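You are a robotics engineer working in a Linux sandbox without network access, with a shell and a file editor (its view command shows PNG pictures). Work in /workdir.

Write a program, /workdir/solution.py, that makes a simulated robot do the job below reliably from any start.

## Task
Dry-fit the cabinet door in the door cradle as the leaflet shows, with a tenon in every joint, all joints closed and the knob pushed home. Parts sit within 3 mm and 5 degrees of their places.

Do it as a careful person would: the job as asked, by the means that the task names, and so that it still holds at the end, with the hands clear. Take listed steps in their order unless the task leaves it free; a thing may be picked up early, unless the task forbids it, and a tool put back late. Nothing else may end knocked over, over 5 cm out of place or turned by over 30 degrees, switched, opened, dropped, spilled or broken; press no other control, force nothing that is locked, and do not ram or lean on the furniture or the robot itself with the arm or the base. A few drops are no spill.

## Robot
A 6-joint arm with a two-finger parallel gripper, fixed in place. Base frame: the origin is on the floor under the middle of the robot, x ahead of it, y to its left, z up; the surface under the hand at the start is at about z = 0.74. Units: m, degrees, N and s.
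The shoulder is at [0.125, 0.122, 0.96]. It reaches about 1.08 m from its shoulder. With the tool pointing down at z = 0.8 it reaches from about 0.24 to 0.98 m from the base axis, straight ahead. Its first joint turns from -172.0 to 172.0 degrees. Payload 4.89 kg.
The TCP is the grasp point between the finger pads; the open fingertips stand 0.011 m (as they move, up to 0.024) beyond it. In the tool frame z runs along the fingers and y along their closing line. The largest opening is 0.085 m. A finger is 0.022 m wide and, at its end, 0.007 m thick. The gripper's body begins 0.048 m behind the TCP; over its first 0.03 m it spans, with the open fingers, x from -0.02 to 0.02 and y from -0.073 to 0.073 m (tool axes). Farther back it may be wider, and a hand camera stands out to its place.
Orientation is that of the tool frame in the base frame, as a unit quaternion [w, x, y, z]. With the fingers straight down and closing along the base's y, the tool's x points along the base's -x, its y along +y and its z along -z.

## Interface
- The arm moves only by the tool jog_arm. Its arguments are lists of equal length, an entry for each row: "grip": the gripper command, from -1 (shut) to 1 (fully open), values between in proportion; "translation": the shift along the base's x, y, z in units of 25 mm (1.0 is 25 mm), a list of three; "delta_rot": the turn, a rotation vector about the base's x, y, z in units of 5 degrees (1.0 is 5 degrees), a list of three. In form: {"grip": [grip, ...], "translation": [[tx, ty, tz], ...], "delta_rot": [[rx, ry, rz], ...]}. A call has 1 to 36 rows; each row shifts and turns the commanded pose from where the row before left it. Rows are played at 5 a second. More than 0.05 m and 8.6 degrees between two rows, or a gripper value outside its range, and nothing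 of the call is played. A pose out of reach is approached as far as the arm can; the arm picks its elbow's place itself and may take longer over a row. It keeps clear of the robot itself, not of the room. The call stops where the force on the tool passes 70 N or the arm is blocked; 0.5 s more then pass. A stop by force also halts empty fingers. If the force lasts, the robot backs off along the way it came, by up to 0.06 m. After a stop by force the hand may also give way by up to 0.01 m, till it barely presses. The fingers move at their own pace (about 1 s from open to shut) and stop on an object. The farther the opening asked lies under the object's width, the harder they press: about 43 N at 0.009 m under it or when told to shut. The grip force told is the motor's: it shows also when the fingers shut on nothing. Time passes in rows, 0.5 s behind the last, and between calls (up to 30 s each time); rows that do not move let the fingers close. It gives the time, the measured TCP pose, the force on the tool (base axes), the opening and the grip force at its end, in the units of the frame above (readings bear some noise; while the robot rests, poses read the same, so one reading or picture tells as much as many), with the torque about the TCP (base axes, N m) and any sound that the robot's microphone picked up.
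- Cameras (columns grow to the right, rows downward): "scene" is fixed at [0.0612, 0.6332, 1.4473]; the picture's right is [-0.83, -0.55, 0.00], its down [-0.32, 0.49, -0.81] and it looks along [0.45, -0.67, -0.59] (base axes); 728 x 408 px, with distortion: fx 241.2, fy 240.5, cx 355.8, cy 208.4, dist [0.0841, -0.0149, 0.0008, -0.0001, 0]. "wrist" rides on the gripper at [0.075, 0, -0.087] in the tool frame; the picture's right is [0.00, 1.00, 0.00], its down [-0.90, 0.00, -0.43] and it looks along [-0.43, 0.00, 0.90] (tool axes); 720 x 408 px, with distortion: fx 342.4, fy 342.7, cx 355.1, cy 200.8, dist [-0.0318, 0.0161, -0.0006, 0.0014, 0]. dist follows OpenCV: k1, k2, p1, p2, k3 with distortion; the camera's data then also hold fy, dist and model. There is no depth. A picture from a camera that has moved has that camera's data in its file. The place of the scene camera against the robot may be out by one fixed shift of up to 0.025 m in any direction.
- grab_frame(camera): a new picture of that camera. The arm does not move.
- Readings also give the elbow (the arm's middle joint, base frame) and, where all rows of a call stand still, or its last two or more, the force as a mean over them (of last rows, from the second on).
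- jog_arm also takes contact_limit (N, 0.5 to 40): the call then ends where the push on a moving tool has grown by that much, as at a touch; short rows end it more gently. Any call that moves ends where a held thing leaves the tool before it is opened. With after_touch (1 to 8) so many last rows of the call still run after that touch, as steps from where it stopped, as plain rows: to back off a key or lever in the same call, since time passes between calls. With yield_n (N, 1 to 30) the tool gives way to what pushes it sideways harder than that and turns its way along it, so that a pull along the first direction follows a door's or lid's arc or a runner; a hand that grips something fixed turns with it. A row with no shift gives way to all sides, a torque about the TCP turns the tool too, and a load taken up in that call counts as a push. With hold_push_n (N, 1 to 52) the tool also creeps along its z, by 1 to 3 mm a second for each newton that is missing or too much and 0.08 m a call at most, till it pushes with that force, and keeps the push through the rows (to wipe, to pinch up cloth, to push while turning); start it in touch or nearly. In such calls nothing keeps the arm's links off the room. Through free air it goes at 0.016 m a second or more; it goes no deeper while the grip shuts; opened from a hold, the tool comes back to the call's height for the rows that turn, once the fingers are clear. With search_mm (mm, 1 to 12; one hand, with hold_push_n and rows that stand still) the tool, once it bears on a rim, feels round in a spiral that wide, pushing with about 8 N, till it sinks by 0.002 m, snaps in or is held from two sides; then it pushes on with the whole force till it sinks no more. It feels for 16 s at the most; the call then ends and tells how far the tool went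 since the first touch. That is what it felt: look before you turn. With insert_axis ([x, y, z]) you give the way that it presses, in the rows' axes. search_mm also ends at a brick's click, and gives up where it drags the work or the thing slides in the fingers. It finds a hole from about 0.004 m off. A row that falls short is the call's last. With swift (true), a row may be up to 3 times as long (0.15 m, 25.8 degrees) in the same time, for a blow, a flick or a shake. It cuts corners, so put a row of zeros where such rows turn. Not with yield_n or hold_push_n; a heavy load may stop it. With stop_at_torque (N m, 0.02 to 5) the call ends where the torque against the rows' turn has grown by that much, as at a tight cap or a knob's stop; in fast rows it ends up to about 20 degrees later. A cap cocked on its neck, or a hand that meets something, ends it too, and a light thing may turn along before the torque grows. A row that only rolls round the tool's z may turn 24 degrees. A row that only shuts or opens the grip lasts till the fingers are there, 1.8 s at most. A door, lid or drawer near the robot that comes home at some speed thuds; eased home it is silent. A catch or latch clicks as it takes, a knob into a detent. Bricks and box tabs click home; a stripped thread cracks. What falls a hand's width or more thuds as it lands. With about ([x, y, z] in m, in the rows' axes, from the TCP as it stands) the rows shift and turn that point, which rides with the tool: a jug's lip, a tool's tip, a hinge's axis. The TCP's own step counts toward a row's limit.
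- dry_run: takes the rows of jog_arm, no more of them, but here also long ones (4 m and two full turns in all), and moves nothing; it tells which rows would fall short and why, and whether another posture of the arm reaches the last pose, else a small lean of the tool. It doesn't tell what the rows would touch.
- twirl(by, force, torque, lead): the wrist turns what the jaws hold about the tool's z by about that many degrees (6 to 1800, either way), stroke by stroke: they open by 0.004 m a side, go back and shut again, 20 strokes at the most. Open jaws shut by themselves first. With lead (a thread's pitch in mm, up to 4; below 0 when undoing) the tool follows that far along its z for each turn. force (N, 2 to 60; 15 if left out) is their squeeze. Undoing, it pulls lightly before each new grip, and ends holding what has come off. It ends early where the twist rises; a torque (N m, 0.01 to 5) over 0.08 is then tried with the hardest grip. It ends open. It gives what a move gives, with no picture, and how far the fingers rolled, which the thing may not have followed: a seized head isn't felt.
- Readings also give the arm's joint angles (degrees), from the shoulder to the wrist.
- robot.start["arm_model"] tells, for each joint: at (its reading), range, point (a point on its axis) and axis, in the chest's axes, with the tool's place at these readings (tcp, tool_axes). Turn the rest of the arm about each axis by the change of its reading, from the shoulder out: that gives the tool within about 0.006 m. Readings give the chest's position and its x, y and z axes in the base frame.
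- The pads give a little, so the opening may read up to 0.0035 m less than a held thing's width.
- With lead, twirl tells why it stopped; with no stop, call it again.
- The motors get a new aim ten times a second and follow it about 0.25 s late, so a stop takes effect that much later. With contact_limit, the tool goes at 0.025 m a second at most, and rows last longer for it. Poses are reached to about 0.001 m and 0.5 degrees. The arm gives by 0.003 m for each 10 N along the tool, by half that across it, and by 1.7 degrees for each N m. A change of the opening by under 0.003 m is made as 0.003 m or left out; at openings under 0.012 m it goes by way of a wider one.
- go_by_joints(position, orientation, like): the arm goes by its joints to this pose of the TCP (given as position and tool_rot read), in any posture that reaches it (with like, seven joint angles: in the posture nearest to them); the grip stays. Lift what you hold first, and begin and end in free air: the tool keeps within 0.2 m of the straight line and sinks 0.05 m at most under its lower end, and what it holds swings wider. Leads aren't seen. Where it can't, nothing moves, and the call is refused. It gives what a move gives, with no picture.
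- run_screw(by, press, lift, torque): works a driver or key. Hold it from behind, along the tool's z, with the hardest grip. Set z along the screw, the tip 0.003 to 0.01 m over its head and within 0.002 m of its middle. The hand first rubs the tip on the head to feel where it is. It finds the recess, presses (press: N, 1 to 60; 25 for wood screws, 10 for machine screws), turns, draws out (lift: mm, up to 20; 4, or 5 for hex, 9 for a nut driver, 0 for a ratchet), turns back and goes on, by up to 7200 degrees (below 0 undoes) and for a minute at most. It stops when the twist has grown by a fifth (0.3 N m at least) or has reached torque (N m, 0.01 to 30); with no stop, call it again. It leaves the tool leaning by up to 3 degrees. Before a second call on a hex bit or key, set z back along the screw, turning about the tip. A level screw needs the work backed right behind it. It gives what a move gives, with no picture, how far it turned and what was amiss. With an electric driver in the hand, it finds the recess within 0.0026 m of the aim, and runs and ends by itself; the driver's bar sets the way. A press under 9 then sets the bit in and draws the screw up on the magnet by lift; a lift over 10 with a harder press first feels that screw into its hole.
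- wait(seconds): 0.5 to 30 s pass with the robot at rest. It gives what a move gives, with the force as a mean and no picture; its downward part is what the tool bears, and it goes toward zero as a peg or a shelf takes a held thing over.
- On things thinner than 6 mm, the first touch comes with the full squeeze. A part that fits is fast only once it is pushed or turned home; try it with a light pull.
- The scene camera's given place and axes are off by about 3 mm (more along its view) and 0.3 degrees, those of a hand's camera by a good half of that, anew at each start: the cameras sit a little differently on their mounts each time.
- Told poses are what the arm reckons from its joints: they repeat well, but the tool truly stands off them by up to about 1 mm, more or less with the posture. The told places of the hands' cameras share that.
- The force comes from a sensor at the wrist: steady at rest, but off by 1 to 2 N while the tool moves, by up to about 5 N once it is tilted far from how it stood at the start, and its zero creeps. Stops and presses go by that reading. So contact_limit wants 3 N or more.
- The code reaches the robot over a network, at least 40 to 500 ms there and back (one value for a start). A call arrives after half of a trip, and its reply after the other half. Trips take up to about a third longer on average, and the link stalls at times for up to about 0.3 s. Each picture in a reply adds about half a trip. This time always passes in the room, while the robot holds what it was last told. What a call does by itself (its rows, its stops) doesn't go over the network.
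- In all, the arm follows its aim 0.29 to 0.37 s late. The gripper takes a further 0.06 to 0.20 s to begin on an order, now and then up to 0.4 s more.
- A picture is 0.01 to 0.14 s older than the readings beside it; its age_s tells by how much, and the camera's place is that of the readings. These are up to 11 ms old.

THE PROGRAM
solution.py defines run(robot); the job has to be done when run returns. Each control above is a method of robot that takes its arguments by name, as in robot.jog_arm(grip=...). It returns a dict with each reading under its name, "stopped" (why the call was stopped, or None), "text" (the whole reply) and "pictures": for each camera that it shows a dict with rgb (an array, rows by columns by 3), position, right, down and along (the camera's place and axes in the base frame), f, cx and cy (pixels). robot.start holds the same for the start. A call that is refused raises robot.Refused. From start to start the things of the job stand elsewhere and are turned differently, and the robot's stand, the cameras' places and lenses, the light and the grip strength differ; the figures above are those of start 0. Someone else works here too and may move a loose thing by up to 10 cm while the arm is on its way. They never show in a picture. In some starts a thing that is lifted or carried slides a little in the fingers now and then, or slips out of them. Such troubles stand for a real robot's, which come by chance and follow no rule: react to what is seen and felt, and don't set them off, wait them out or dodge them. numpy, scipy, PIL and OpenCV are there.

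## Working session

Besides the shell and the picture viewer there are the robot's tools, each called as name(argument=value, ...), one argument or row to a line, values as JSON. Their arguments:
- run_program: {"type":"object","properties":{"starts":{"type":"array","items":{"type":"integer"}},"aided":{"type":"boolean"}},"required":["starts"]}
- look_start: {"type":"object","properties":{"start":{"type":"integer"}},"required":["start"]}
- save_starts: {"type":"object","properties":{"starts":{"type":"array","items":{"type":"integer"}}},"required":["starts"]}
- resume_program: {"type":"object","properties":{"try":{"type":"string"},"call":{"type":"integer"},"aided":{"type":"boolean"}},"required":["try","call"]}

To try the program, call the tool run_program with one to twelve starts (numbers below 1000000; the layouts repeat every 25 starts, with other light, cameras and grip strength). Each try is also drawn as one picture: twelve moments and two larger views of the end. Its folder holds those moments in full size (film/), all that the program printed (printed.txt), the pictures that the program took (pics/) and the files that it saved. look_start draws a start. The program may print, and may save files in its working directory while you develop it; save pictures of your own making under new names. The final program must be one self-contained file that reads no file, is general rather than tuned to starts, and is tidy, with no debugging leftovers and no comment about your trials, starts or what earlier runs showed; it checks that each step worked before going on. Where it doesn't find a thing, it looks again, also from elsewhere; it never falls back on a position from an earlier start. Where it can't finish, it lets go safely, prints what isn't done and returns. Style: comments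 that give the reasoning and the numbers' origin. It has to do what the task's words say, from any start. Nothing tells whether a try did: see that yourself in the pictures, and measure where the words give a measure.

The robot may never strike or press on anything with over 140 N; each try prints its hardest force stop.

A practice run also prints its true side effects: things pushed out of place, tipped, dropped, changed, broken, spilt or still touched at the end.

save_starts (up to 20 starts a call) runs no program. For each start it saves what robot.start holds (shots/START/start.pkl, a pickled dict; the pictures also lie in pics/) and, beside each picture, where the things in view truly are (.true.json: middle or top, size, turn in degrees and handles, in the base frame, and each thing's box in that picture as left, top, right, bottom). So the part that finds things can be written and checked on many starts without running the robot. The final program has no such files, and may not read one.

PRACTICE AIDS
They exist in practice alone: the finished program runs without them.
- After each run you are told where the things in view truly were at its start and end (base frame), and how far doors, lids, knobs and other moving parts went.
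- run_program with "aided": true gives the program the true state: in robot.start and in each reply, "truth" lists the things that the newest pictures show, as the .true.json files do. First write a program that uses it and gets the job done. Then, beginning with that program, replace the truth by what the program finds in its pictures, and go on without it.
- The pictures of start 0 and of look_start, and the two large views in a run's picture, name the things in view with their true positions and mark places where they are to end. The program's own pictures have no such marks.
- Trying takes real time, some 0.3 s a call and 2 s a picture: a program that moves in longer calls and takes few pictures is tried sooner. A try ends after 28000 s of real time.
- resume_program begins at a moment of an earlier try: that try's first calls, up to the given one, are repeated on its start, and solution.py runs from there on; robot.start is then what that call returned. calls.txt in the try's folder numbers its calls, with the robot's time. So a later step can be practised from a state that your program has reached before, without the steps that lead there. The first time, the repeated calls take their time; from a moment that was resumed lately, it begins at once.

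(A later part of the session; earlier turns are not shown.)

```bash
cd /workdir && cat src/e_arm.py src/z_debug.py build.sh res.sh x0.py logs.py ed.py
```

```text
# ---------------------------------------------------------------------------------------------
# The arm: its reach, its paths and the calls that move it
# ---------------------------------------------------------------------------------------------

# From robot.start["arm_model"].
SHOULDER = np.array([60.0, 0.0, 960.0])
UPPER_ARM, FOREARM, WRIST_OFFSET, WRIST_LINK, WRIST_TO_TCP = 425.0, 392.0, 134.0, 100.0, 242.0
FULL_STRETCH = UPPER_ARM + FOREARM - 3
WIDEST = 85.0


class Posture:
    """How the arm stands for a pose of the tool, with the elbow up as it is at the start."""

    def __init__(self, tool):
        pointing = tool[:3, 2]
        self.wrist = tool[:3, 3] - WRIST_TO_TCP * pointing
        x, y, _ = self.wrist - SHOULDER
        swing = np.arctan2(y, x) - np.arcsin(WRIST_OFFSET / max(np.hypot(x, y), WRIST_OFFSET))
        self.across = np.array([-np.sin(swing), np.cos(swing), 0])
        self.link = unit(np.cross(pointing, self.across))
        self.forearm_end = self.wrist - WRIST_LINK * self.link - WRIST_OFFSET * self.across
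        self.stretch = norm(self.forearm_end - SHOULDER)
        self.roll = np.degrees(np.arctan2(self.link @ tool[:3, 1], -self.link @ tool[:3, 0]))

        out = np.cross(self.across, Z)
        chord = unit(self.forearm_end - SHOULDER)
        along = min(UPPER_ARM, (self.stretch + (UPPER_ARM ** 2 - FOREARM ** 2) / self.stretch) / 2)
        self.elbow = (SHOULDER + along * chord
                      + np.sqrt(UPPER_ARM ** 2 - along ** 2) * np.cross(chord, self.across))
        forearm = self.forearm_end - self.elbow
        bend = np.degrees(np.arctan2(forearm @ out, forearm[2]) % (2 * np.pi)
                          - np.arctan2(self.link @ out, self.link[2])) + 90
        # The joints' ranges with some room to spare; near the last limit two axes fall in line.
        self.possible = (250 < self.stretch < FULL_STRETCH and abs(self.roll) < 168
                         and 0 < bend % 360 < 245 and abs(pointing @ self.across) < 0.88)
        # Near a limit there is no room left for corrections.
        self.strain = (max(0, self.stretch - 790, 310 - self.stretch) / 12 + max(0, abs(self.roll) - 156) / 2
                       + 20 * max(0, abs(pointing @ self.across) - 0.7) + 20 * (self.stretch > FULL_STRETCH - 3))

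    def boxes(self):
        """The forearm and the three wrist housings, all about 85 mm thick."""
        knuckle = self.forearm_end + WRIST_OFFSET * self.across
        pointing = np.cross(self.across, self.link)
        return np.array([rod(self.elbow, self.forearm_end, self.across, 50, 45, 40),
                         rod(self.forearm_end, knuckle, self.link, 42, 42, 55),
                         rod(knuckle, self.wrist, pointing, 48, 48, 50)])


def within_reach(tool):
    """The pose drawn in towards the base till the arm has 5 mm of its length to spare."""
    while (excess := Posture(tool).stretch + 5 - FULL_STRETCH) > 0:
        inward = unit((SHOULDER - tool[:3, 3]) * (1, 1, 0))
        tool = shift(*inward * (excess + 0.5)) @ tool
    return tool


def sweep(start, goal):
    """Poses, a row apart, from start to goal; the last joint turns straight to its new angle,
    so it stays in its range even where that is the long way round."""
    rolls = Posture(start).roll, Posture(goal).roll
    angle = max(norm(rotation_between(start, goal)), abs(rolls[1] - rolls[0]))
    rows = int(max(norm(goal[:3, 3] - start[:3, 3]) / 32, angle / 5.5)) + 1
    poses = []
    for share in np.arange(1, rows) / rows:
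        blend = start + share * (goal - start)
        pointing = unit(blend[:3, 2])
        side = unit(np.cross(pointing, (1, 0.5, 0.6)))
        pose = shift(*blend[:3, 3])
        pose[:3, :3] = np.c_[side, np.cross(pointing, side), pointing]
        pose = within_reach(pose)
        poses.append(pose @ turn(z=rolls[0] + share * (rolls[1] - rolls[0]) - Posture(pose).roll))
    return poses + [goal]


class Slipped(Failed):
    """The held part has left the fingers."""


class Arm:
    """The robot's controls, in mm and degrees."""

    def __init__(self, robot):
        self.robot = robot
        self.reading = robot.start
        self.lens = Lens(robot.start["pictures"]["wrist"])
        self.asked = WIDEST  # the opening last asked for
        self.holding = None  # the opening at which the fingers stopped on a part

    @property
    def tool(self):
        w, x, y, z = self.reading["tool_rot"]
        pose = shift(*1000 * np.array(self.reading["position"]))
        pose[:3, :3] = Rotation.from_quat([x, y, z, w]).as_matrix()
        return pose

    @property
    def opening(self):
        return 1000 * self.reading["grip_width"]

    @property
    def force(self):
        """The force on the tool (N); after still rows it is their mean."""
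        return np.array(self.reading.get("mean force", self.reading["wrist_force"]))

    def play(self, steps, **options):
        """Play rows of (shift, turn); tell whether all of them were played."""
        steps = np.array(steps, float)
        for rows in np.array_split(steps, len(steps) // 37 + 1):
            self.reading = self.robot.jog_arm(
                grip=[2 * self.asked / WIDEST - 1] * len(rows), translation=(rows[:, :3] / 25).tolist(),
                delta_rot=(rows[:, 3:] / 5).tolist(), **options)
            if self.holding is not None and self.opening < self.holding - 3.5:
                self.holding = None
                raise Slipped("the part left the fingers")
            if self.reading["stopped"] or "out of reach" in self.reading["text"]:
                return False
        return True

    def follow(self, poses, **options):
        steps = []
        for a, b in zip([self.tool, *poses], poses):
            step = np.r_[b[:3, 3] - a[:3, 3], rotation_between(a, b)]
            rows = int(max(norm(step[:3]) / 48, norm(step[3:]) / 8.3)) + 1  # a row's limits
            steps += [step / rows] * rows
        return self.play(steps, **options)

    def move_by(self, offset, pace=20.0, rest=0, **options):
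        """Shift the tool in rows of at most `pace` mm, then stand still for `rest` rows."""
        rows = int(norm(offset) / pace) + 1
        return self.play([np.r_[offset, 0, 0, 0] / rows] * rows + [np.zeros(6)] * rest, **options)

    def grip(self, opening):
        """Open or shut the fingers, and wait till they stand."""
        if opening > 0:
            self.holding = None
        self.asked = opening
        for _ in range(4):
            before = self.opening
            self.play([np.zeros(6)])
            if abs(self.opening - opening) < 2 or abs(self.opening - before) < 0.3:
                break

    def look(self):
        self.play([np.zeros(6)])  # the arm comes to rest, and the reading is as new as the picture
        picture = self.robot.grab_frame(camera="wrist")["pictures"]["wrist"]
        return View(self.lens, picture, self.tool[:3, 3], self.opening)



# ---- development only
import pickle as _pk, traceback as _tb, time as _time
_LOG=[]; _REC=[]; _VIEWS=[]; _JOB=[]
def _f(a):
    if isinstance(a,(float,np.floating)): return '%.2f'%a
    if isinstance(a,np.ndarray): return '['+' '.join('%.2f'%v for v in a.ravel())+']'
    return str(a)
def note(*a): _LOG.append('%d %s'%(_N[0],' '.join(map(_f,a))))
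_N=[0]
import copy as _copy, resource as _res
def _light(v):
    c=_copy.copy(v); c.image=None; return c
_look=Arm.look
def _lk(self):
    v=_look(self); v.id=len(_VIEWS); v.call=_N[0]; _VIEWS.append(_light(v)); return v
Arm.look=_lk
_hl=Hand.look
def _hlk(self):
    v=_hl(self); _VIEWS[-1].held_boxes=v.held_boxes; return v
Hand.look=_hlk
_fit=fit
def fit(thing,views,things,spread,*a,**k):
    before=thing.pose; r=_fit(thing,views,things,spread,*a,**k)
    _REC.append(dict(name=thing.shape.name,before=before,after=thing.pose,views=[v.id for v in views],things=[(t.shape.name,t.pose) for t in things if t is not thing and t is not views[-1].held],held=thing is views[-1].held,spread=spread,score=r,call=_N[0],mount=views[0].lens.mount,by=_tb.extract_stack()[-2].name))
    return r
class _Count:
    def __init__(s,r): s._r=r; s.start=r.start; s.Refused=r.Refused; s.truth=[]
    def __getattr__(s,n):
        def f(**k):
            r=getattr(s._r,n)(**k); _N[0]+=1
            if n=='grab_frame': s.truth.append(r.get('truth'))
            if r.get('stopped') and 'as much as was asked' not in r['stopped']: note('STOP',r['stopped'][:200])
            for l in r['text'].split('\n'):
                if 'heard' in l or 'out of reach' in l: note('TEXT',l[:160])
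            return r
        return f
_init=Job.__init__
def _ini(self,robot): _init(self,robot); _JOB.append(self)
Job.__init__=_ini
_SNAPS=[]
def _snap(j): return dict(call=_N[0],strayed=[t.strayed for t in j.things],things=[(t.shape.name,t.pose) for t in j.things],seats=[j.things.index(s.part) if s.part else None for s in j.seats],mount=j.arm.lens.mount,room=j.hand.room)
_adv=Job.advance
def _fl(self,seat): _SNAPS.append(_snap(self)); return _adv(self,seat)
Job.advance=_fl
def restore(robot,run,call):
    import glob
    R=_pk.load(open(glob.glob('/workdir/runs/*'+run)[0]+'/rec.pkl','rb')); S=[s for s in R.get('snaps',[]) if s['call']==call]; S=S[0] if S else R
    _N[0]=call
    robot.start=dict(robot.wait(seconds=0.5),pictures=robot.grab_frame(camera='wrist')['pictures'])
    SH={s.name:s for s in (PLAIN_STILE,BORED_STILE,END_RAIL,TWIN_RAIL,TENON,PANEL,KNOB,CRADLE,BLOCK,STAND,LEAFLET)}
    robot.truth.clear()
    j=Job(robot); j.things+=[Thing(SH[n],p) for n,p in S['things']]; j.hand.room=S['room']; j.arm.lens.mount=S['mount']
    for t,f in zip(j.things,S.get('strayed',[])): t.strayed=f
    j.bench.cradle=[t for t in j.things if t.shape is CRADLE][0]
    j.hand.room=room_round(j.cradle)
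    for s,i in zip(j.seats,S['seats']): s.part=None if i is None else j.things[i]
    for s in j.seats:
        if s.part: s.part.fixed=True
    return j
_HUNTS=[]; _bh=Bench.hunt
def _hu(self,shape,views,decoys,spot,scatter):
    p=_bh(self,shape,views,decoys,spot,scatter)
    _HUNTS.append(dict(name=shape.name,views=[v.id for v in views],decoys=[d.pose for d in decoys],spot=spot.copy(),scatter=scatter,things=[(t.shape.name,t.pose) for t in self.things],result=p,call=_N[0])); return p
Bench.hunt=_hu
# injected drops: INJECT(job,seat) gives the share of the first carry at which the fingers open, or None
_ARMED=[None]; _tr=Hand.travel
def _travel(self,goal):
    if not(self.held and _ARMED[0] is not None): return _tr(self,goal)
    share,_ARMED[0]=_ARMED[0],None; legs=[]; arm=self.arm
    arm.follow=lambda leg: legs.append(leg) or True
    _tr(self,goal); del arm.follow
    path=sum(legs,[]); k=max(1,int(share*len(path))); arm.follow(path[:k])
    arm.holding=None; arm.asked=arm.opening+14; arm.follow((path[k:]+[path[-1]]*3)[:3]); arm.grip(0); note('TEXT injected',share)
    raise Slipped('injected')
Hand.travel=_travel
_fl0=Job.fill
def _fl1(self,seat):
    _ARMED[0]=globals().get('INJECT',lambda j,s:None)(self,seat); return _fl0(self,seat)
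Job.fill=_fl1
_run=run
def run(robot):
    t=_time.process_time(); c=_Count(robot)
    try: (globals().get('experiment') or _run)(c)
    except Exception as e: _LOG.append('EXC '+' < '.join('%s:%d'%(f.name,f.lineno) for f in _tb.extract_tb(e.__traceback__)[::-1][:6])+' '+repr(e)); print(_LOG[-1][-300:])
    j=_JOB[-1]
    _pk.dump(dict(hunts=_HUNTS,snaps=_SNAPS,rec=_REC,views=[dict(tool=v.tool,fingers=v.fingers,call=v.call,held=v.held_boxes) for v in _VIEWS],truth=c.truth,things=[(t.shape.name,t.pose) for t in j.things],seats=[j.things.index(s.part) if s.part else None for s in j.seats],mount=j.arm.lens.mount,room=j.hand.room),open('rec.pkl','wb'))
    open('log.txt','w').write('\n'.join(_LOG)+'\n')
    print('cpu',round(_time.process_time()-t),'MB',_res.getrusage(0).ru_maxrss//1024,'seats',sum(s.part is not None for s in j.seats))
#!/bin/bash
cd /workdir
if [ "$1" = final ]; then cat src/[a-y]_*.py | grep -v '^ *note(' > solution.py; else cat src/[a-z]_*.py $1 > solution.py; fi
python3 -m py_compile solution.py
# ./res.sh RUN call nseats
cat > x.py <<F
def experiment(robot):
    j=restore(robot,"$1",$2)
    try:
        for seat in [s for s in j.seats if not s.part][:$3]: j.fill(seat)
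    except Failed as e: note('failed FAIL',e); print(e)
F
./build.sh x.py
CASES={}
def experiment(robot):
    t=robot.start['time_s']; run,snap,fell,n=CASES[min(CASES,key=lambda k:abs(k-t))]
    j=restore(robot,run,snap); seats=[s for s in j.seats if not s.part][:n]
    try:
        if fell:
            part=max(j.loose(seats[0].shape),key=lambda p:p.strayed); part.pose=shift(*fell); j.recover(part,seats[0])
            if (p:=j.occupant(seats[0])): seats[0].part=p; p.fixed=True; note('failed SEATED')
        for seat in seats:
            if not seat.part: j.fill(seat)
    except Failed as e: note('failed FAIL',e); print(e)
import sys,glob,re
# compact per-seat summary of logs: python3 logs.py RUNPREFIX [starts]
def nums(l): return [float(x) for x in re.findall(r'-?\d+\.\d+',l)]
for d in sorted(glob.glob(f'/workdir/runs/{sys.argv[1]}_start*'),key=lambda d:int(d.split('start')[1])):
    st=d.split('start')[1]
    if sys.argv[2:] and st not in sys.argv[2:]: continue
    out=[];cur=None
    if not glob.glob(d+'/log.txt'): print(st,'no log'); continue
    for l in open(d+'/log.txt'):
        w=l.split()
        if len(w)<2: continue
        if w[0]=='EXC': out.append('EXC '+l[4:].strip()[:90]+'..'+l.strip()[-90:]); continue
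        if not w[0].isdigit(): continue
        k=w[1]; v=nums(l)
        if k=='plan': out.append('|'+''.join(x[0] for x in re.match(r'\d+ plan ([a-z -]+?) (inf|\d)',l).group(1).split())+('!' if 'inf' in w else ''))
        elif k=='hold': out.append('h' if max(map(abs,v[2:5]))<1.2 else 'H(%.0f,%.0f,%.0f)'%(v[2],v[4],v[6]))
        elif k=='down': out.append('d%.0f'%float(w[2]))
        elif k=='peg': out.append('p')
        elif k=='grip' and abs(v[0]-v[1])>2.5: out.append('G(%.0f/%.0f)'%(v[0],v[1]))
        elif k=='STOP': out.append('SLIP@'+w[0] if 'left the tool' in l else 'STOP@'+w[0])
        elif k=='found': out.append('<found %.0f,%.0f,%.0f up %.1f %.1f %.1f s%.2f @%s>'%(*v,w[0]))
        elif k=='park': out.append('<park c%.0f up %.0f %.0f %.0f>'%(v[0],*v[4:7]))
        elif k in('lost','fell'): out.append('<%s@%s>'%(k,w[0]))
        elif k=='stock':
            if w[2]!='[]': out.append(l.strip())
        elif k=='pinch': out.append('pinch%.1f'%v[0])
        elif k in('drag','failed'): out.append('<'+' '.join(w[1:])[:70]+'@'+w[0]+'>')
    print(st,' '.join(out).replace('h h','hh').replace('h d','hd').replace(' |','|').replace('p p','pp').replace('p p','pp'))
def sub(f,a,b):
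    f='/workdir/src/'+f; s=open(f).read(); assert s.count(a)==1,(f,s.count(a),a); open(f,'w').write(s.replace(a,b))
def cut(f,a,b,new):
    f='/workdir/src/'+f; s=open(f).read(); assert s.count(a)==1,(f,a); i=s.index(a); j=s.index(b,i) if b else len(s); open(f,'w').write(s[:i]+new+s[j:])
```

```bash
cd /workdir && cat src/a_geometry.py src/b_shapes.py
```

```text
"""Dry-fit the cabinet door in its cradle, in the order of the leaflet.

The program keeps a model of every thing on the bench and fits the models' edges to the pictures
of the wrist camera.  Each part is looked at just before it is taken, again in the hand and again
where it was put.  Lengths are in mm and angles in degrees; a pose is a 4 x 4 matrix.
"""
import contextlib
import functools
import heapq
import itertools

import cv2
import numpy as np
from numpy.linalg import inv, norm
from scipy import fft
from scipy.spatial.transform import Rotation

TABLE = 740.0
X, Y, Z = np.eye(3)
UPRIGHT = np.eye(4)


class Failed(Exception):
    """A step did not work; the text tells what was seen or felt."""


# ---------------------------------------------------------------------------------------------
# Poses and boxes
# ---------------------------------------------------------------------------------------------

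def shift(x=0.0, y=0.0, z=0.0):
    pose = np.eye(4)
    pose[:3, 3] = x, y, z
    return pose


def turn(x=0.0, y=0.0, z=0.0):
    """The pose that turns by this rotation vector."""
    pose = np.eye(4)
    pose[:3, :3] = cv2.Rodrigues(np.radians([x, y, z]))[0]
    return pose


def apply(pose, points):
    return np.asarray(points) @ pose[:3, :3].T + pose[:3, 3]


def rotation_between(a, b):
    """The rotation vector, in base axes, that turns pose a into pose b."""
    return Rotation.from_matrix(b[:3, :3] @ a[:3, :3].T).as_rotvec(degrees=True)


def nudged(pose, step):
    """The pose after a shift (step[:3]) and a turn about its origin (step[3:]), in base axes."""
    result = turn(*step[3:]) @ pose
    result[:3, 3] = pose[:3, 3] + step[:3]
    return result


def about(point, turned):
    """The turn made about this point instead of the origin."""
    return shift(*point) @ turned @ shift(*np.negative(point))


def between(a, b, share):
    return nudged(a, share * np.r_[b[:3, 3] - a[:3, 3], rotation_between(a, b)])


def heading(pose):
    return np.degrees(np.arctan2(pose[1, 0], pose[0, 0]))


def unit(vectors):
    return vectors / np.maximum(norm(vectors, axis=-1, keepdims=True), 1e-9)


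def righting(axis):
    """The rotation vector that turns this unit vector straight up."""
    return np.degrees(np.arccos(min(1, axis[2]))) * unit(np.cross(axis, Z))


def box(x0, x1, y0, y1, z0, z1):
    """A box is the matrix that maps the cube from -1 to 1 onto it, so a pose can multiply it."""
    scale = np.diag([abs(x1 - x0) / 2, abs(y1 - y0) / 2, abs(z1 - z0) / 2, 1])
    return shift((x0 + x1) / 2, (y0 + y1) / 2, (z0 + z1) / 2) @ scale


def rod(a, b, across, half_width, half_depth, overhang=0.0):
    """The box along the line from a to b whose width lies in the direction `across`."""
    along = unit(b - a)
    result = shift(*(a + b) / 2)
    result[:3, :3] = np.c_[along * (norm(b - a) / 2 + overhang), across * half_width,
                           np.cross(along, across) * half_depth]
    return result


def grown(boxes, margin):
    result = np.array(boxes)
    result[..., :3, :3] *= 1 + margin / norm(result[..., :3, :3], axis=-2, keepdims=True)
    return result


def corners(boxes):
    cube = np.array([(*signs, 1) for signs in itertools.product((-1, 1), repeat=3)])
    return (boxes @ cube.T)[..., :3, :].swapaxes(-1, -2).reshape(-1, 3)


def clearance(these, those, enough=40.0):
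    """The least gap between two sets of boxes (below 0: overlap), by separating axes."""
    extent_a, extent_b = abs(these[:, :3, :3]).sum(2), abs(those[:, :3, :3]).sum(2)
    apart = abs(these[:, None, :3, 3] - those[:, :3, 3]) - extent_a[:, None] - extent_b
    i, j = np.nonzero(apart.max(2) < enough)
    if len(i) == 0:
        return enough
    a, b = these[i, :3, :3], those[j, :3, :3]
    edges_a, edges_b = unit(a.swapaxes(1, 2)), unit(b.swapaxes(1, 2))
    crossed = np.cross(edges_a[:, :, None], edges_b[:, None]).reshape(-1, 9, 3)
    # Parallel edges span no axis; the small term puts a harmless one in its place.
    axes = unit(np.concatenate([edges_a, edges_b, crossed + 1e-6 * Z], axis=1))
    offset = (these[i, :3, 3] - those[j, :3, 3])[..., None]
    gaps = abs(axes @ offset)[..., 0] - abs(axes @ a).sum(2) - abs(axes @ b).sum(2)
    return min(enough, gaps.max(1).min())


def first_hit(eye, rays, boxes):
    """After how many of its lengths each ray from the eye meets a box; inf if it meets none."""
    into = inv(boxes)
    start = (into[:, :3, :3] @ eye + into[:, :3, 3])[:, None]
    rays = rays @ into[:, :3, :3].swapaxes(1, 2) + 1e-12
    near, far = (-1 - start) / rays, (1 - start) / rays
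    enter, leave = np.minimum(near, far).max(2), np.maximum(near, far).min(2)
    return np.where((enter < leave) & (leave > 0), enter, np.inf).min(0)


# ---------------------------------------------------------------------------------------------
# The things' shapes, measured from close pictures.  A part's origin is its middle; as it stands
# in the door, its x runs along the door, its y through the door and its z up.
# ---------------------------------------------------------------------------------------------

MORTISES = (-127.0, 0.0, 127.0)  # along a stile
MORTISE_DEPTH = 20.5
GROOVE_DEPTH = 8.0
BORE_HEIGHT = 8.5                # over the bored stile's middle, in its -y face
KNOB_HEAD = 12.8 * Z             # the middle of its head's rim, which is 27.6 mm across
CRADLE_FLOOR = 12.0              # over the table
TABLE_TOP = box(300, 1400, -900, 900, TABLE - 40, TABLE)  # wherever the bench may be
FRONT, BACK, END = -270, 430, 600  # the bench's edges, from the cradle's middle
BENCH = box(-END, END, FRONT, BACK, -40, 0)
LETTERING = box(-41, 41, -45, -32, CRADLE_FLOOR, CRADLE_FLOOR + 1)  # KNOB SIDE, on the cradle
SHEET = turn(x=-27) @ shift(z=148.5) @ turn(x=90)  # the leaflet's face
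NO_EDGES, NO_BOXES = np.empty((0, 12)), np.empty((0, 4, 4))


def line(a, b, faces, spacing):
    """Samples of a straight edge: point, direction and the normals of the faces that show it."""
    a, b = np.array(a, float), np.array(b, float)
    length = norm(b - a)
    count = max(2, round(length / spacing))
    margin = min(1.5, length / 4)  # the blur rounds the corners
    points = a + np.linspace(margin, length - margin, count)[:, None] * unit(b - a)
    return np.c_[points, np.tile(np.r_[unit(b - a), faces[0], faces[-1]], (count, 1))]


def box_edges(solid, spacing):
    edges = []
    for along, i, j in ((0, 1, 2), (1, 2, 0), (2, 0, 1)):
        for s, t in itertools.product((-1, 1), repeat=2):
            faces = s * np.eye(3)[i], t * np.eye(3)[j]
            ends = [apply(solid, faces[0] + faces[1] + e * np.eye(3)[along]) for e in (-1, 1)]
            edges.append(line(*ends, faces, spacing))
    return np.vstack(edges)


def moved_edges(pose, edges):
    result = (edges.reshape(-1, 4, 3) @ pose[:3, :3].T).reshape(-1, 12)
    result[:, :3] += pose[:3, 3]
    return result


def ring_sides(ring):
    return zip(ring, np.roll(ring, -1, axis=0))


def rectangle(face, length, width, spacing):
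    """The rim of a square-cornered hole round the origin of `face`, whose z is the normal."""
    ring = [(length * x / 2, width * y / 2, 0) for x, y in ((1, 1), (-1, 1), (-1, -1), (1, -1))]
    return moved_edges(face, np.vstack([line(a, b, [Z], spacing) for a, b in ring_sides(ring)]))


def oval(face, length, width):
    """The rim of a round-ended hole; a circle where length and width are the same."""
    radius, half = width / 2, (length - width) / 2
    edges = []
    for angle in np.radians(np.arange(11.25, 360, 22.5)):
        c, s = np.cos(angle), np.sin(angle)
        edges.append([np.r_[np.sign(c) * half + radius * c, radius * s, 0, -s, c, 0, Z, Z]])
    if half > 0:
        edges += [line((-half, y, 0), (half, y, 0), [Z], 3) for y in (-radius, radius)]
    return moved_edges(face, np.vstack(edges))


def turned_solid(profile):
    """Surface points of a convex turned body, given as (radius, z)."""
    angles = np.radians(np.arange(0, 360, 7.5))
    return np.vstack([np.c_[r * np.cos(angles), r * np.sin(angles), z + 0 * angles] for r, z in profile])


class Shape:
    """Boxes (they hide things and are kept clear of), sharp edges and rounded convex bodies."""

    def __init__(self, name, boxes, edges, bodies=(), symmetries=()):
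        self.name = name
        self.boxes = np.array(boxes)
        self.edges = np.vstack(edges)
        self.bodies = bodies
        self.symmetries = [np.eye(4), *symmetries]
        self.half = corners(self.boxes).max(0)


HALF_TURNS = [turn(z=180), turn(x=180), turn(y=180)]


def stile_shape(name, bored):
    solid = box(-150, 150, -10, 10, -22.5, 22.5)
    face = turn(x=180 * bored) @ shift(z=22.5)
    edges = [box_edges(solid, 5)]
    edges += [oval(face @ shift(x), 22.8, 8.8) for x in MORTISES]
    edges += [rectangle(face @ shift(x), 97, 7, 5) for x in (-63.5, 63.5)]
    if bored:
        edges.append(oval(shift(0, -10, BORE_HEIGHT) @ turn(x=90), 10, 10))
    return Shape(name, [solid], edges, symmetries=[] if bored else HALF_TURNS[:1])


def rail_shape(name, grooves, symmetries):
    solid = box(-23, 23, -10, 10, -55, 55)
    edges = [box_edges(solid, 3.5)]
    for side in grooves:
        edges[0] = edges[0][(side * edges[0][:, 0] < 22.9) | (abs(edges[0][:, 1]) > 4.5)]
        rim, floor = side * 23, side * (23 - GROOVE_DEPTH)
        edges += [line((rim, y, -55), (rim, y, 55), [side * X], 6) for y in (-3.5, 3.5)]
        for end in (-1, 1):
            z = 55 * end
            edges += [line((rim, y, z), (floor, y, z), [end * Z], 2.5) for y in (-3.5, 3.5)]
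            edges.append(line((floor, -3.5, z), (floor, 3.5, z), [end * Z], 2))
    edges += [oval(turn(x=flip) @ shift(z=55), 22.8, 8.8) for flip in (0, 180)]
    return Shape(name, [solid], edges, symmetries=symmetries)


def tenon_shape():
    """Its narrow sides are rounded in four facets; a chamfer, 1.25 mm by 1.8 mm, tapers each end."""
    angles = np.radians(np.linspace(-90, 90, 5))

    def ring(radius, z):
        half = np.c_[7 + radius * np.cos(angles), radius * np.sin(angles), z + 0 * angles]
        return np.vstack([half, half * (-1, -1, 1)])

    rim, top = ring(4, 18.2), ring(2.75, 20)
    edges = np.vstack([line(a, b, [unit(np.cross(b - a, Z))], 2) for a, b in ring_sides(rim)]
                      + [line(a, b, [Z], 2.5) for a, b in ring_sides(top)])
    return Shape("tenon", [box(-11, 11, -4, 4, -20, 20)], [edges, moved_edges(turn(x=180), edges)],
                 [np.vstack([rim, top, -rim, -top])], HALF_TURNS)


def panel_shape():
    """Its two ends are chamfered like a tenon's."""
    end = rectangle(shift(z=62), 92.5, 3.5, 4)
    edges = [box_edges(box(-47.5, 47.5, -3, 3, -60.2, 60.2), 4), end, moved_edges(turn(x=180), end)]
    return Shape("panel", [box(-47.5, 47.5, -3, 3, -62, 62)], edges, symmetries=HALF_TURNS)


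def knob_shape():
    """The knob stands on its peg: 14 mm of peg, then the collar, the neck and the head."""
    profiles = ([(3.9, -20), (4.55, -19.3), (4.55, -6)],
                [(8.7, -6.2), (8.7, -3.6), (6.4, -1)],
                [(6.4, -1), (6.4, 5)],
                [(6.4, 4), (11.4, 7.1), (13.8, 9.1), (13.8, 16.6), (7, 19.5), (0.1, 20)])
    boxes = [box(-5, 5, -5, 5, -20, -6), box(-9, 9, -9, 9, -6, 6), box(-14, 14, -14, 14, 6, 20)]
    return Shape("knob", boxes, [NO_EDGES], [turned_solid(p) for p in profiles],
                 [turn(z=angle) for angle in range(30, 360, 30)])


def cradle_shape():
    """The origin is on the table; the side marked KNOB SIDE is -y."""
    plate, top = box(-180, 180, -55, 55, 0, CRADLE_FLOOR), 34
    boxes, edges = [plate], [box_edges(plate, 8)]
    outline = [(105, -34), (171.5, -34), (171.5, 34), (105, 34),
               (105, 11), (151, 11), (151, -11), (105, -11)]
    for end in (np.eye(4), turn(z=180)):
        boxes += [end @ box(*plan, CRADLE_FLOOR, top)
                  for plan in ((105, 171.5, -34, -11), (105, 171.5, 11, 34), (151, 171.5, -11, 11))]
        edges += [moved_edges(end, line((*a, top), (*b, top), [Z], 3.5)) for a, b in ring_sides(outline)]
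    return Shape("cradle", boxes, edges)


def block_shape():
    solid = box(-60, 60, -110, 110, -12, 12)
    return Shape("tenon block", [solid], [box_edges(solid, 6), oval(shift(0, -80, 12), 11, 11)])


def stand_shape():
    solid = box(-60, 60, -145, 145, -12, 12)
    pockets = [rectangle(shift(0, y, 12), 48, 22, 6) for y in (0, -60, -120)]
    return Shape("stand", [solid], [box_edges(solid, 7), *pockets])


def leaflet_shape():
    """An A3 card that leans back on a prop; the origin is the middle of its front lower edge."""
    boxes = [SHEET @ box(-215, 215, -148.5, 153, -8, 2), box(-210, 210, 75, 195, 0, 135)]
    return Shape("leaflet", boxes, [NO_EDGES])


PLAIN_STILE = stile_shape("plain stile", bored=False)
BORED_STILE = stile_shape("bored stile", bored=True)
END_RAIL = rail_shape("end rail", [1], [turn(x=180)])
TWIN_RAIL = rail_shape("twin-grooved rail", [-1, 1], HALF_TURNS)
TENON, PANEL, KNOB = tenon_shape(), panel_shape(), knob_shape()
CRADLE, BLOCK, STAND, LEAFLET = cradle_shape(), block_shape(), stand_shape(), leaflet_shape()
# Where tenons stand in the block's sockets, and panels in the stand's slots.
HOLDERS = {(TENON, BLOCK): [(x, y, 20) for y in (-25, 30, 85) for x in (-32, 32)],
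           (PANEL, STAND): [(0, 60, 58), (0, 120, 58)]}


class Thing:
    def __init__(self, shape, pose):
        self.shape = shape
        self.pose = pose
        self.fixed = shape in (CRADLE, LEAFLET)  # and so is a part, once it is in the door
        self.strayed = False                     # whether it has ever fallen or been moved

    @property
    def place(self):
        return self.pose[:3, 3]

    @property
    def boxes(self):
        return self.pose @ self.shape.boxes

    def rests_on(self, boxes):
        return clearance(shift(z=-3) @ grown(self.boxes, -1), boxes) < 0


def boxes_of(things, without=()):
    return np.concatenate([NO_BOXES] + [t.boxes for t in things if t not in without])


def bench_frame(cradle):
    """The cradle is fixed square to the bench; this is its pose with y pointing to the wall."""
    return cradle.pose @ turn(z=180 * (cradle.pose[0, 1] < 0))


# The wrist camera's nominal place in the tool frame, from the robot's description.
CAMERA = shift(75, 0, -87.2) @ turn(y=-25.5) @ turn(z=90)
DOWN = turn(y=180)  # the tool pointing down, its camera on the -x side


def fingertip(opening):
    """How far the fingertips stand beyond the TCP: they swing on links of 57 mm, 11 to 24 mm."""
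    return np.sqrt(57.0 ** 2 - (opening / 2 - 6) ** 2) - 33


def finger_boxes(opening):
    """Both fingers in the tool frame: pad, its back, and the inner and outer links."""
    y, tip = opening / 2, fingertip(opening)
    finger = np.array([
        box(-11, 11, y, y + 7.5, tip - 38, tip),
        box(-8, 8, y + 7, y + 14, tip - 38, tip - 9),
        box(-14, 14, y + 2, y + 32, tip - 57, tip - 37),
        rod(np.array([0, y + 7.5, tip - 44]), np.array([0, 13, -77]), X, 20, 6, 6),
        rod(np.array([0, y + 25.5, tip - 51]), np.array([0, 55 + y / 6, -64 - y / 2]), X, 11, 7, 7)])
    return np.concatenate([finger, turn(z=180) @ finger])


@functools.cache
def hand_boxes(opening):
    """The fingers, the palm with its links, the gripper's base, the camera and its bracket."""
    body = [box(-20, 20, -62, 62, -95, -62), box(-40, 40, -42, 42, -190, -72),
            CAMERA @ box(-24, 24, -24, 24, -30, 4), box(30, 85, -10, 10, -135, -100)]
    return np.concatenate([finger_boxes(opening), body])
```

```bash
cd /workdir && cat src/c_vision.py
```

```text
# ---------------------------------------------------------------------------------------------
# Seeing: fitting a shape's edges to the wrist camera's pictures
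# ---------------------------------------------------------------------------------------------

class Lens:
    """The wrist camera's optics, and its mount, which differs a little from the told one."""

    def __init__(self, picture):
        self.focal = np.array([picture["f"], picture["fy"]])
        self.centre = np.array([picture["cx"], picture["cy"]])
        self.distortion = picture["dist"]
        self.size = np.array(picture["rgb"].shape[1::-1])
        self.mount = CAMERA

    def project(self, points):
        """Pixels of points in the camera's frame; those far out of view land far outside."""
        x, y = np.clip(points[:, :2] / np.maximum(points[:, 2:], 1e-3), -2, 2).T
        k1, k2, p1, p2, k3 = self.distortion
        r2 = x * x + y * y
        radial = 1 + r2 * (k1 + r2 * (k2 + r2 * k3))
        return self.centre + self.focal * np.c_[
            x * radial + 2 * p1 * x * y + p2 * (r2 + 2 * x * x),
            y * radial + 2 * p2 * x * y + p1 * (r2 + 2 * y * y)]

    def rays(self, pixels):
        """The way back: for each pixel, the point at depth 1."""
        points = np.c_[(pixels - self.centre) / self.focal, np.ones(len(pixels))]
        for _ in range(3):
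            points[:, :2] += (pixels - self.project(points)) / self.focal
        return points

    def shows(self, pixels, border=4):
        return ((pixels > border) & (pixels < self.size - 1 - border)).all(1)


def outline(thing, project):
    """Samples (point, direction) along the silhouette of a thing's rounded bodies."""
    clouds = [apply(thing.pose, body) for body in thing.shape.bodies]
    pixels = [project(cloud).astype(np.float32) for cloud in clouds]
    hulls = [cv2.convexHull(p, returnPoints=False)[:, 0] for p in pixels]
    result = []
    for k, (cloud, hull) in enumerate(zip(clouds, hulls)):
        ring = np.r_[hull, hull[0]]
        run = np.r_[0, np.cumsum(norm(np.diff(pixels[k][ring], axis=0), axis=1))]
        marks = np.arange(1, run[-1] - 1, max(2.5, run[-1] / 70))
        before, points, after = (
            np.array([np.interp(marks + d, run, c) for c in cloud[ring].T]).T for d in (-1, 0, 1))
        others = [p[h] for i, (p, h) in enumerate(zip(pixels, hulls)) if i != k]
        free = [all(cv2.pointPolygonTest(other, tuple(pixel), True) < -1 for other in others)
                for pixel in project(points)]
        result.append(np.c_[points, unit(after - before)][np.array(free, bool)])
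    return result


class View:
    """One picture of the wrist camera, with the tool's pose and the fingers that are in it."""

    def __init__(self, lens, picture, position, opening):
        self.lens = lens
        # The camera's axes are told with more digits than the tool's own orientation.
        axes = np.array([picture["right"], picture["down"], picture["along"]]).T
        self.tool = shift(*position)
        self.tool[:3, :3] = Rotation.from_matrix(axes).as_matrix() @ CAMERA[:3, :3].T
        self.fingers = self.tool @ grown(finger_boxes(opening), 1.0)
        self.held, self.held_boxes = None, NO_BOXES
        self.image = cv2.GaussianBlur(picture["rgb"].astype(np.float32), (0, 0), 0.7)
        # An edge is as sure as it stands out from the grain, which the median slope measures.
        self.grain = max(1.0, np.median(norm(self.image[:, 1:] - self.image[:, :-1], axis=2)))

    @property
    def camera(self):
        return self.tool @ self.lens.mount

    def project(self, points):
        return self.lens.project(apply(inv(self.camera), points))

    def sample(self, pixels):
        pixels = pixels.astype(np.float32)
        return cv2.remap(self.image, pixels[..., 0], pixels[..., 1], cv2.INTER_CUBIC,
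                         borderMode=cv2.BORDER_REPLICATE)

    def unmasked(self):
        """1 where the picture shows the room, 0 where it shows the fingers."""
        mask = np.ones(self.image.shape[:2], np.uint8)
        for finger in self.fingers:
            cv2.fillConvexPoly(mask, cv2.convexHull(self.project(corners(finger)).astype(np.int32)), 0)
        return cv2.erode(mask, np.ones((9, 9)), borderValue=0)

    def sees(self, points, obstacles):
        eye, blockers = self.camera[:3, 3], np.concatenate([self.fingers, obstacles])
        return self.lens.shows(self.project(points)) & (first_hit(eye, points - eye, blockers) >= 1)

    def edges(self, thing, things):
        """The samples (point, direction) of a thing's edges that this picture can show."""
        edges = moved_edges(thing.pose, thing.shape.edges)
        to_eye = unit(self.camera[:3, 3] - edges[:, :3])
        facing = np.maximum((edges[:, 6:9] * to_eye).sum(1), (edges[:, 9:] * to_eye).sum(1))
        edges = np.vstack([edges[facing > 0.12, :6], *outline(thing, self.project)])
        # Shrunk a little, the boxes do not hide the edges that lie in their own faces.
        solids = boxes_of(things, [thing, self.held])
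        solids = grown(np.concatenate([solids, boxes_of([] if thing.shape.bodies else [thing])]), -0.3)
        if thing is not self.held:
            solids = np.concatenate([solids, self.held_boxes])
        return edges[self.sees(edges[:, :3], solids)]


class Tracks:
    """For each edge sample in a view: the picture's slope along a short track across the edge,
    and how far along that track (px) a step of the thing or of the camera's mount moves it."""

    STEP = 0.5

    def __init__(self, view, thing, things, reach):
        edges = view.edges(thing, things)
        self.count = len(edges)
        if self.count == 0:
            return
        into = inv(view.camera)
        self.points, local = edges[:, :3], apply(into, edges[:, :3])
        self.pixels = view.lens.project(local)
        along = unit(view.project(self.points + 0.1 * edges[:, 3:]) - self.pixels)
        self.across = along[:, ::-1] * (-1, 1)
        pull = np.c_[self.across, -(self.across * local[:, :2]).sum(1) / local[:, 2]]
        pull *= view.lens.focal[0] / local[:, 2:]
        force = pull @ into[:3, :3]
        self.by_thing = np.c_[force, np.radians(np.cross(self.points - thing.place, force))]
        self.by_mount = -np.c_[pull, np.radians(np.cross(local, pull))]

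        spots = np.arange(-reach - 1, reach + 1.1, self.STEP)
        tracks = self.pixels[:, None] + spots[:, None] * self.across[:, None]
        colours = np.mean([view.sample(tracks + d * along[:, None]) for d in (-1, 0, 1)], axis=0)
        self.spots = spots[1:-1]
        self.slope = norm(colours[:, 2:] - colours[:, :-2], axis=2) / view.grain
        self.ridges = np.zeros_like(self.slope)
        middle = self.slope[:, 1:-1]
        self.ridges[:, 1:-1] = middle * (middle >= self.slope[:, 2:]) * (middle > self.slope[:, :-2])

    def nearest(self, reach):
        """Where the likeliest edge lies on each track (px), and how sure it is (0 to 1)."""
        sure = sureness(self.ridges)
        best = (sure * np.exp(-0.5 * (self.spots / (0.6 * reach)) ** 2)).argmax(1)
        best, rows = np.clip(best, 1, len(self.spots) - 2), np.arange(self.count)
        a, b, c = (self.slope[rows, best + d] for d in (-1, 0, 1))
        offsets = self.spots[best] + self.STEP * (a - c) / (2 * np.minimum(a - 2 * b + c, -1e-6))
        return np.clip(offsets, -reach - 1, reach + 1), sure[rows, best]


def sureness(slope):
    """Half sure at three times the grain; beyond that a stronger edge counts little more."""
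    return slope ** 2 / (slope ** 2 + 9)


def tracks_of(thing, views, things, reach):
    return [t for t in (Tracks(view, thing, things, reach) for view in views) if t.count]


def support(thing, views, things):
    """For each edge sample in view: how well the picture bears it out (0 to 1), and the
    direction in which it pins the thing down."""
    rows = [np.empty((0, 4))]
    for tracks in tracks_of(thing, views, things, 2):
        offsets, sure = tracks.nearest(2)
        rows.append(np.c_[sure * np.exp(-0.5 * (offsets / 0.8) ** 2), unit(tracks.by_thing[:, :3])])
    rows = np.vstack(rows)
    return rows[:, 0], rows[:, 1:]


def agreement(thing, views, things):
    """The share of a thing's edges in view that the pictures bear out."""
    scores, _ = support(thing, views, things)
    return scores.sum() / max(len(scores), 12)


def weakest_agreement(thing, views, things):
    """The same for the level direction that is borne out least: a model that has slid along
    some long edge still agrees well on the whole, but not here."""
    scores, directions = support(thing, views, things)
    level = directions[:, :2]
    shares = np.linalg.solve(level.T @ level + np.eye(2), level.T @ (scores[:, None] * level))
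    return np.linalg.eigvals(shares).real.min()


def likelihood(thing, views, things):
    """The weakest agreement, with some allowance where the whole agrees well: a walnut panel's
    ends hardly show before the cradle or another panel."""
    weakest = weakest_agreement(thing, views, things)
    return np.clip(agreement(thing, views, things) - 0.18, weakest, weakest + 0.15)


def bore_contrast(pose, views, things):
    """How much a stile at this pose differs, where the bore should be, from its face on either side;
    None if no view shows that spot.  A bore may be dark, or half lit and so no darker on the whole."""
    disc = np.array([(x, -10.3, BORE_HEIGHT + z) for x in range(-5, 6) for z in range(-5, 6) if np.hypot(x, z) <= 5])
    points, contrasts = apply(pose, np.vstack([disc, disc - 14 * X, disc + 14 * X])), []
    for view in views:
        squarely = -unit(view.camera[:3, 3] - points[0]) @ pose[:3, 1] > 0.2
        if squarely and view.sees(points, boxes_of(things)).all():
            bore, left, right = view.sample(view.project(points).reshape(3, -1, 2))[..., 0]
            contrasts.append(np.sqrt(np.mean((2 * bore / (left + right) - 1) ** 2)))
    return max(contrasts, default=None)


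def evidence(thing, views, things):
    """A sum for telling like shapes apart: edges that show add to it, missing ones take away."""
    return (support(thing, views, things)[0] - 0.35).sum()


def freedom(frame, shifts, turns, pivot=None):
    """How a pose is expected to stray: the columns are one standard deviation along and about
    each axis of `frame`.  The turns are about the point `pivot`, given from the pose's origin."""
    axes = frame[:3, :3]
    result = np.zeros((6, 6))
    result[:3, :3], result[3:, 3:] = axes * shifts, axes * turns
    if pivot is not None:
        result[:3, 3:] = np.cross(pivot, np.radians(result[3:, 3:].T)).T
    return result


def on_level(shifts, heading_spread, rise=0.0):
    """The spread of a thing that rests on a level top, whose height is known to `rise`."""
    return freedom(UPRIGHT, (shifts, shifts, rise), (0, 0, heading_spread))


def resting_spread(thing, shifts):
    """The spread of a thing at rest that is known to about `shifts` mm; one that rests on a level
    top keeps its tilt and nearly its height, but a panel can lean by 5 degrees in its slot."""
    angle = np.degrees(shifts / max(60, thing.shape.half.max()))
    if thing.shape is PANEL and abs(thing.pose[2, 2]) > np.cos(np.radians(7)):
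        return freedom(thing.pose, (shifts, shifts / 2, 0.3), (1.5 * shifts, 0, angle), -50 * Z)
    if abs(thing.pose[2, :3]).max() > np.cos(np.radians(1.5)):
        return on_level(shifts, angle, 0.3)
    return freedom(UPRIGHT, [shifts] * 3, [angle] * 3)


def snap(thing, views, things, spread):
    """Move a thing to the best of many trial poses; this tells close parallel edges apart."""
    reach = 30
    all_tracks = tracks_of(thing, views, things, reach)
    if not all_tracks:
        return
    moves = np.vstack([t.by_thing for t in all_tracks]) @ spread
    ridges = sureness(np.vstack([t.ridges for t in all_tracks])).astype(np.float32)
    spots, rows = all_tracks[0].spots, np.arange(len(moves))[:, None]
    random = np.random.default_rng(0)
    best = np.zeros((6, 1))
    for scatter, blur in ((1.2, 2.5), (0.4, 1.5), (0.15, 0.8)):
        bell = np.exp(-0.5 * ((spots[:, None] - spots) / blur) ** 2).astype(np.float32)
        support = np.max([np.roll(ridges, d, axis=1) * bell[0, abs(d)]
                          for d in range(-int(5 * blur), int(5 * blur) + 1)], axis=0)
        support[:, [0, -1]] = 0
        trials = np.c_[best, np.repeat(best, 1200 // best.shape[1], axis=1)]
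        trials[:, best.shape[1]:] += scatter * random.normal(size=(6, 1200))
        columns = np.rint((moves @ trials - spots[0]) / Tracks.STEP).astype(int)
        scores = support[rows, np.clip(columns, 0, len(spots) - 1)].mean(0)
        best = trials[:, np.argsort(0.004 * (trials ** 2).sum(0) - scores)[:12]]
    thing.pose = nudged(thing.pose, spread @ best[:, 0])


def adjust(spreads, views, things, reaches, strayed=(), mount_spread=np.zeros((6, 6))):
    """Robust least squares for the poses of the things in `spreads` and for the camera's mount.
    `strayed` tells, in standard deviations, how far they have come from what was expected."""
    lens, size = views[0].lens, 6 * len(spreads) + 6
    strayed = np.pad(strayed, (0, size - len(strayed)))
    for reach in reaches:
        moves, found = [], []
        for k, (thing, spread) in enumerate(spreads.items()):
            for tracks in tracks_of(thing, views, things, reach):
                moves.append(np.c_[np.pad(tracks.by_thing @ spread, ((0, 0), (6 * k, size - 12 - 6 * k))),
                                   tracks.by_mount @ mount_spread])
                found.append(tracks.nearest(reach))
        if not moves:
            return
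        moves, (offsets, sure), step = np.vstack(moves), np.hstack(found), np.zeros(size)
        for _ in range(8):
            # Neighbouring samples share their errors, so each counts as good to only 0.7 px.
            weights = sure / (1 + ((offsets - moves @ step) / (reach / 4)) ** 2) / 0.7 ** 2
            step = np.linalg.solve(moves.T @ (weights[:, None] * moves) + np.eye(size),
                                   moves.T @ (weights * offsets) - strayed)
        strayed = strayed + step
        for (thing, spread), own in zip(spreads.items(), step.reshape(-1, 6)):
            thing.pose = nudged(thing.pose, spread @ own)
        lens.mount = lens.mount @ nudged(np.eye(4), mount_spread @ step[-6:])


def fit(thing, views, things, spread, search=True):
    """Fit a thing's pose to the views; tell how well it then agrees with them."""
    start = thing.pose
    if search:
        snap(thing, views, things, spread)
    moved = np.r_[thing.place - start[:3, 3], rotation_between(start, thing.pose)]
    adjust({thing: spread}, views, things, (3, 2, 2), np.linalg.pinv(spread) @ moved)
    return agreement(thing, views, things)


def calibrate(targets, views, things):
    """Fit the camera's mount, which is told to about 2 mm and 0.2 degrees, along with things
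    that stand on the table and show in many views."""
    adjust({target: on_level(2, 0.5) for target in targets}, views, things, (6, 4, 3, 2, 2),
           mount_spread=np.diag([2, 2, 2, 0.25, 0.25, 0.25]))
```

```bash
cd /workdir && python3 logs.py 052 && ls runs | tail -20 && cat rec.py
```

```text
79 |ps hd1|flt hd0|mlt hd-0|llt hd-0|fr hd-1|mr hd-0|lr hd-0|fp hd0|lp hd0|fut hd0|mut hd1|lut hd-0|bs hd-0|k h pppppppppppinch45.5
80 |ps H(2,24,-1) d10 H(1,-12,0) d20 hd21 hd21 hd21 hd21 hd22 h <failed the plain stile sticks 23 mm short of home@197> h|ps hd1|flt hd-0|mlt hd-0|llt hd-1|fr H(-0,4,0) d-1|mr hd0|lr hd-0|fp hd0|lp SLIP@715 <fell@715> <found 781,-74,752 up 0.1 1.0 0.0 s0.68 @759>|lp! <drag shove panel 0 0 0 [0.92 -130.00 -0.00]@759> <found 770,-176,750 up 0.1 -1.0 0.0 s0.62 @811>|lp! <park c0 up 0 0 1> h|lp! <drag shove panel 0 0 0 [-7.00 129.81 -0.00]@850> <found 766,-63,750 up 0.1 -1.0 -0.0 s0.67 @899>|lp! <drag panel inf 0 0 0 8 [-60.00 0.02 0.07]@899> <found 746,-65,743 up -0.0 1.0 0.0 s0.68 @948>|lp! <drag panel inf 0 0 0 16 [-138.08 0.04 0.16]@948> <found 609,-64,743 up 0.0 -1.0 -0.0 s0.65 @993>|lp! <park c0 up 0 0 -1> h H(5,15,2) hh hh|lp <lost@1064> <found 960,171,818 up -0.2 -0.1 1.0 s0.64 @1098>|lp H(-3,16,2) d50 hd26 hd20 hd-7|fut hd0|mut hd-0|lut! <park c0 up 0 0 1> h|lut <failed ~~~~~~~~~~~~^^^^^^@1329>
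81 |ps hd1|flt hd1|mlt hd0|llt hd-0|fr hd-0|mr hd-1|lr hd-0|fp hd0|lp hd1|fut hd-1|mut hd-0|lut hd0|bs hd-1|k h ppppppppppinch45.2
82 <park c0 up 0 0 1> <lost@113> <found 657,-42,763 up -0.9 0.0 0.3 s0.67 @150> <park c0 up -1 0 0> h <found 520,-319,751 up -0.9 0.0 0.3 s0.66 @218>|ps hd1|flt hd0|mlt hd-1|llt hd0|fr hd0|mr SLIP@542 <fell@542> <found 465,317,795 up -0.0 0.0 -1.0 s0.79 @574>|mr <fell@602> SLIP@603 <found 465,317,795 up -0.0 0.0 1.0 s0.75 @634>|mr hd-1|lr hd0|fp hd-0|lp hd-0|fut <fell@892> SLIP@893|fut hd0|mut hd1|lut hd0|bs SLIP@1128 <fell@1128> <found 449,-214,763 up -0.0 0.0 1.0 s0.83 @1163>|bs hd-0|k h ppppppppppppppppppppppppppppppppppppppppppppppppp <failed the knob does not go in@1443> h|k SLIP@1495 <fell@1495> <found 612,-176,762 up -0.9 0.0 0.3 s0.75 @1537>|k SLIP@1574 <fell@1574> <found 549,-101,751 up -0.9 0.0 0.3 s0.74 @1618>|k h pppppppppinch45.7
83 |ps hd1|flt hd0|mlt hd-0|llt hd0|fr hd-1|mr hd-0|lr hd-1|fp hd-0|lp hd-1|fut hd0|mut hd0|lut hd-0|bs hh hd-0|k h pppppppppinch45.6
043_start50
043_start51
043_start53
043_start55
044_start55
045_start50
046_start50
047_start50
048_start75
048_start76
048_start77
048_start78
049_start76
050_start75
051_start77
052_start79
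052_start80
052_start81
052_start82
052_start83
from dev import *
import json,os
SH={s.name:s for s in (PLAIN_STILE,BORED_STILE,END_RAIL,TWIN_RAIL,TENON,PANEL,KNOB,CRADLE,BLOCK,STAND,LEAFLET)}
class Run:
    def __init__(s,name):
        s.d=sorted(glob.glob(f'/workdir/runs/*{name}*'))[-1]; s.R=pickle.load(open(s.d+'/rec.pkl','rb')); s.rec=s.R['rec']
        s.files=sorted(glob.glob(s.d+'/pics/*_wrist.png'),key=lambda f:int(os.path.basename(f).split('_')[0]))[-len(s.R['views']):]; s.cache={}; s.lens=None
    def view(s,i):
        if i not in s.cache:
            f=s.files[i]; pic=json.load(open(f[:-3]+'json')); pic['rgb']=cv2.imread(f)[...,::-1].copy()
            if s.lens is None: s.lens=Lens(pic); s.lens.mount=s.R['mount']
            v=View(s.lens,pic,s.R['views'][i]['tool'][:3,3],85); v.fingers=s.R['views'][i]['fingers']; v.held_boxes=s.R['views'][i].get('held',v.held_boxes); v.rgb=pic['rgb']; v.id=i; s.cache[i]=v
        return s.cache[i]
    def scene(s,k):
        r=s.rec[k]; t=Thing(SH[r['name']],r['after']); V=[s.view(i) for i in r['views']]
        for v in V: v.held=t if r.get('held') else None
        return t,V,[Thing(SH[n],p) for n,p in r['things']]
    def list(s,by=None,a=0,b=None):
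        for k,r in list(enumerate(s.rec))[a:b]:
            if by and r['by'] not in by: continue
            d=inv(r['before'])@r['after']
            print(k,'c%d'%r['call'],r['by'],r['name'],'v%d'%r['views'][-1],'%.2f'%r['score'],np.round(r['after'][:3,3],1),'d',d[:3,3],rotation_between(UPRIGHT,d))
    def show(s,ks,out='pics/m1.png',cols=3,size=(240,170),sc=2,last=2,at=None,**kw):
        ims=[]
        for k in ks:
            t,V,T=s.scene(k)
            for v in V[-last:]:
                tr=Tracks(v,t,T,2); c=at if at is not None else tr.points.mean(0) if tr.count else t.place
                im=draw(v,T,[t],sc=sc,crop=(c,*size),**kw); cv2.putText(im,f'{k} v{v.id}',(4,16),0,0.55,(0,255,255),1); ims.append(im)
        mont(ims,out,cols,1)
```

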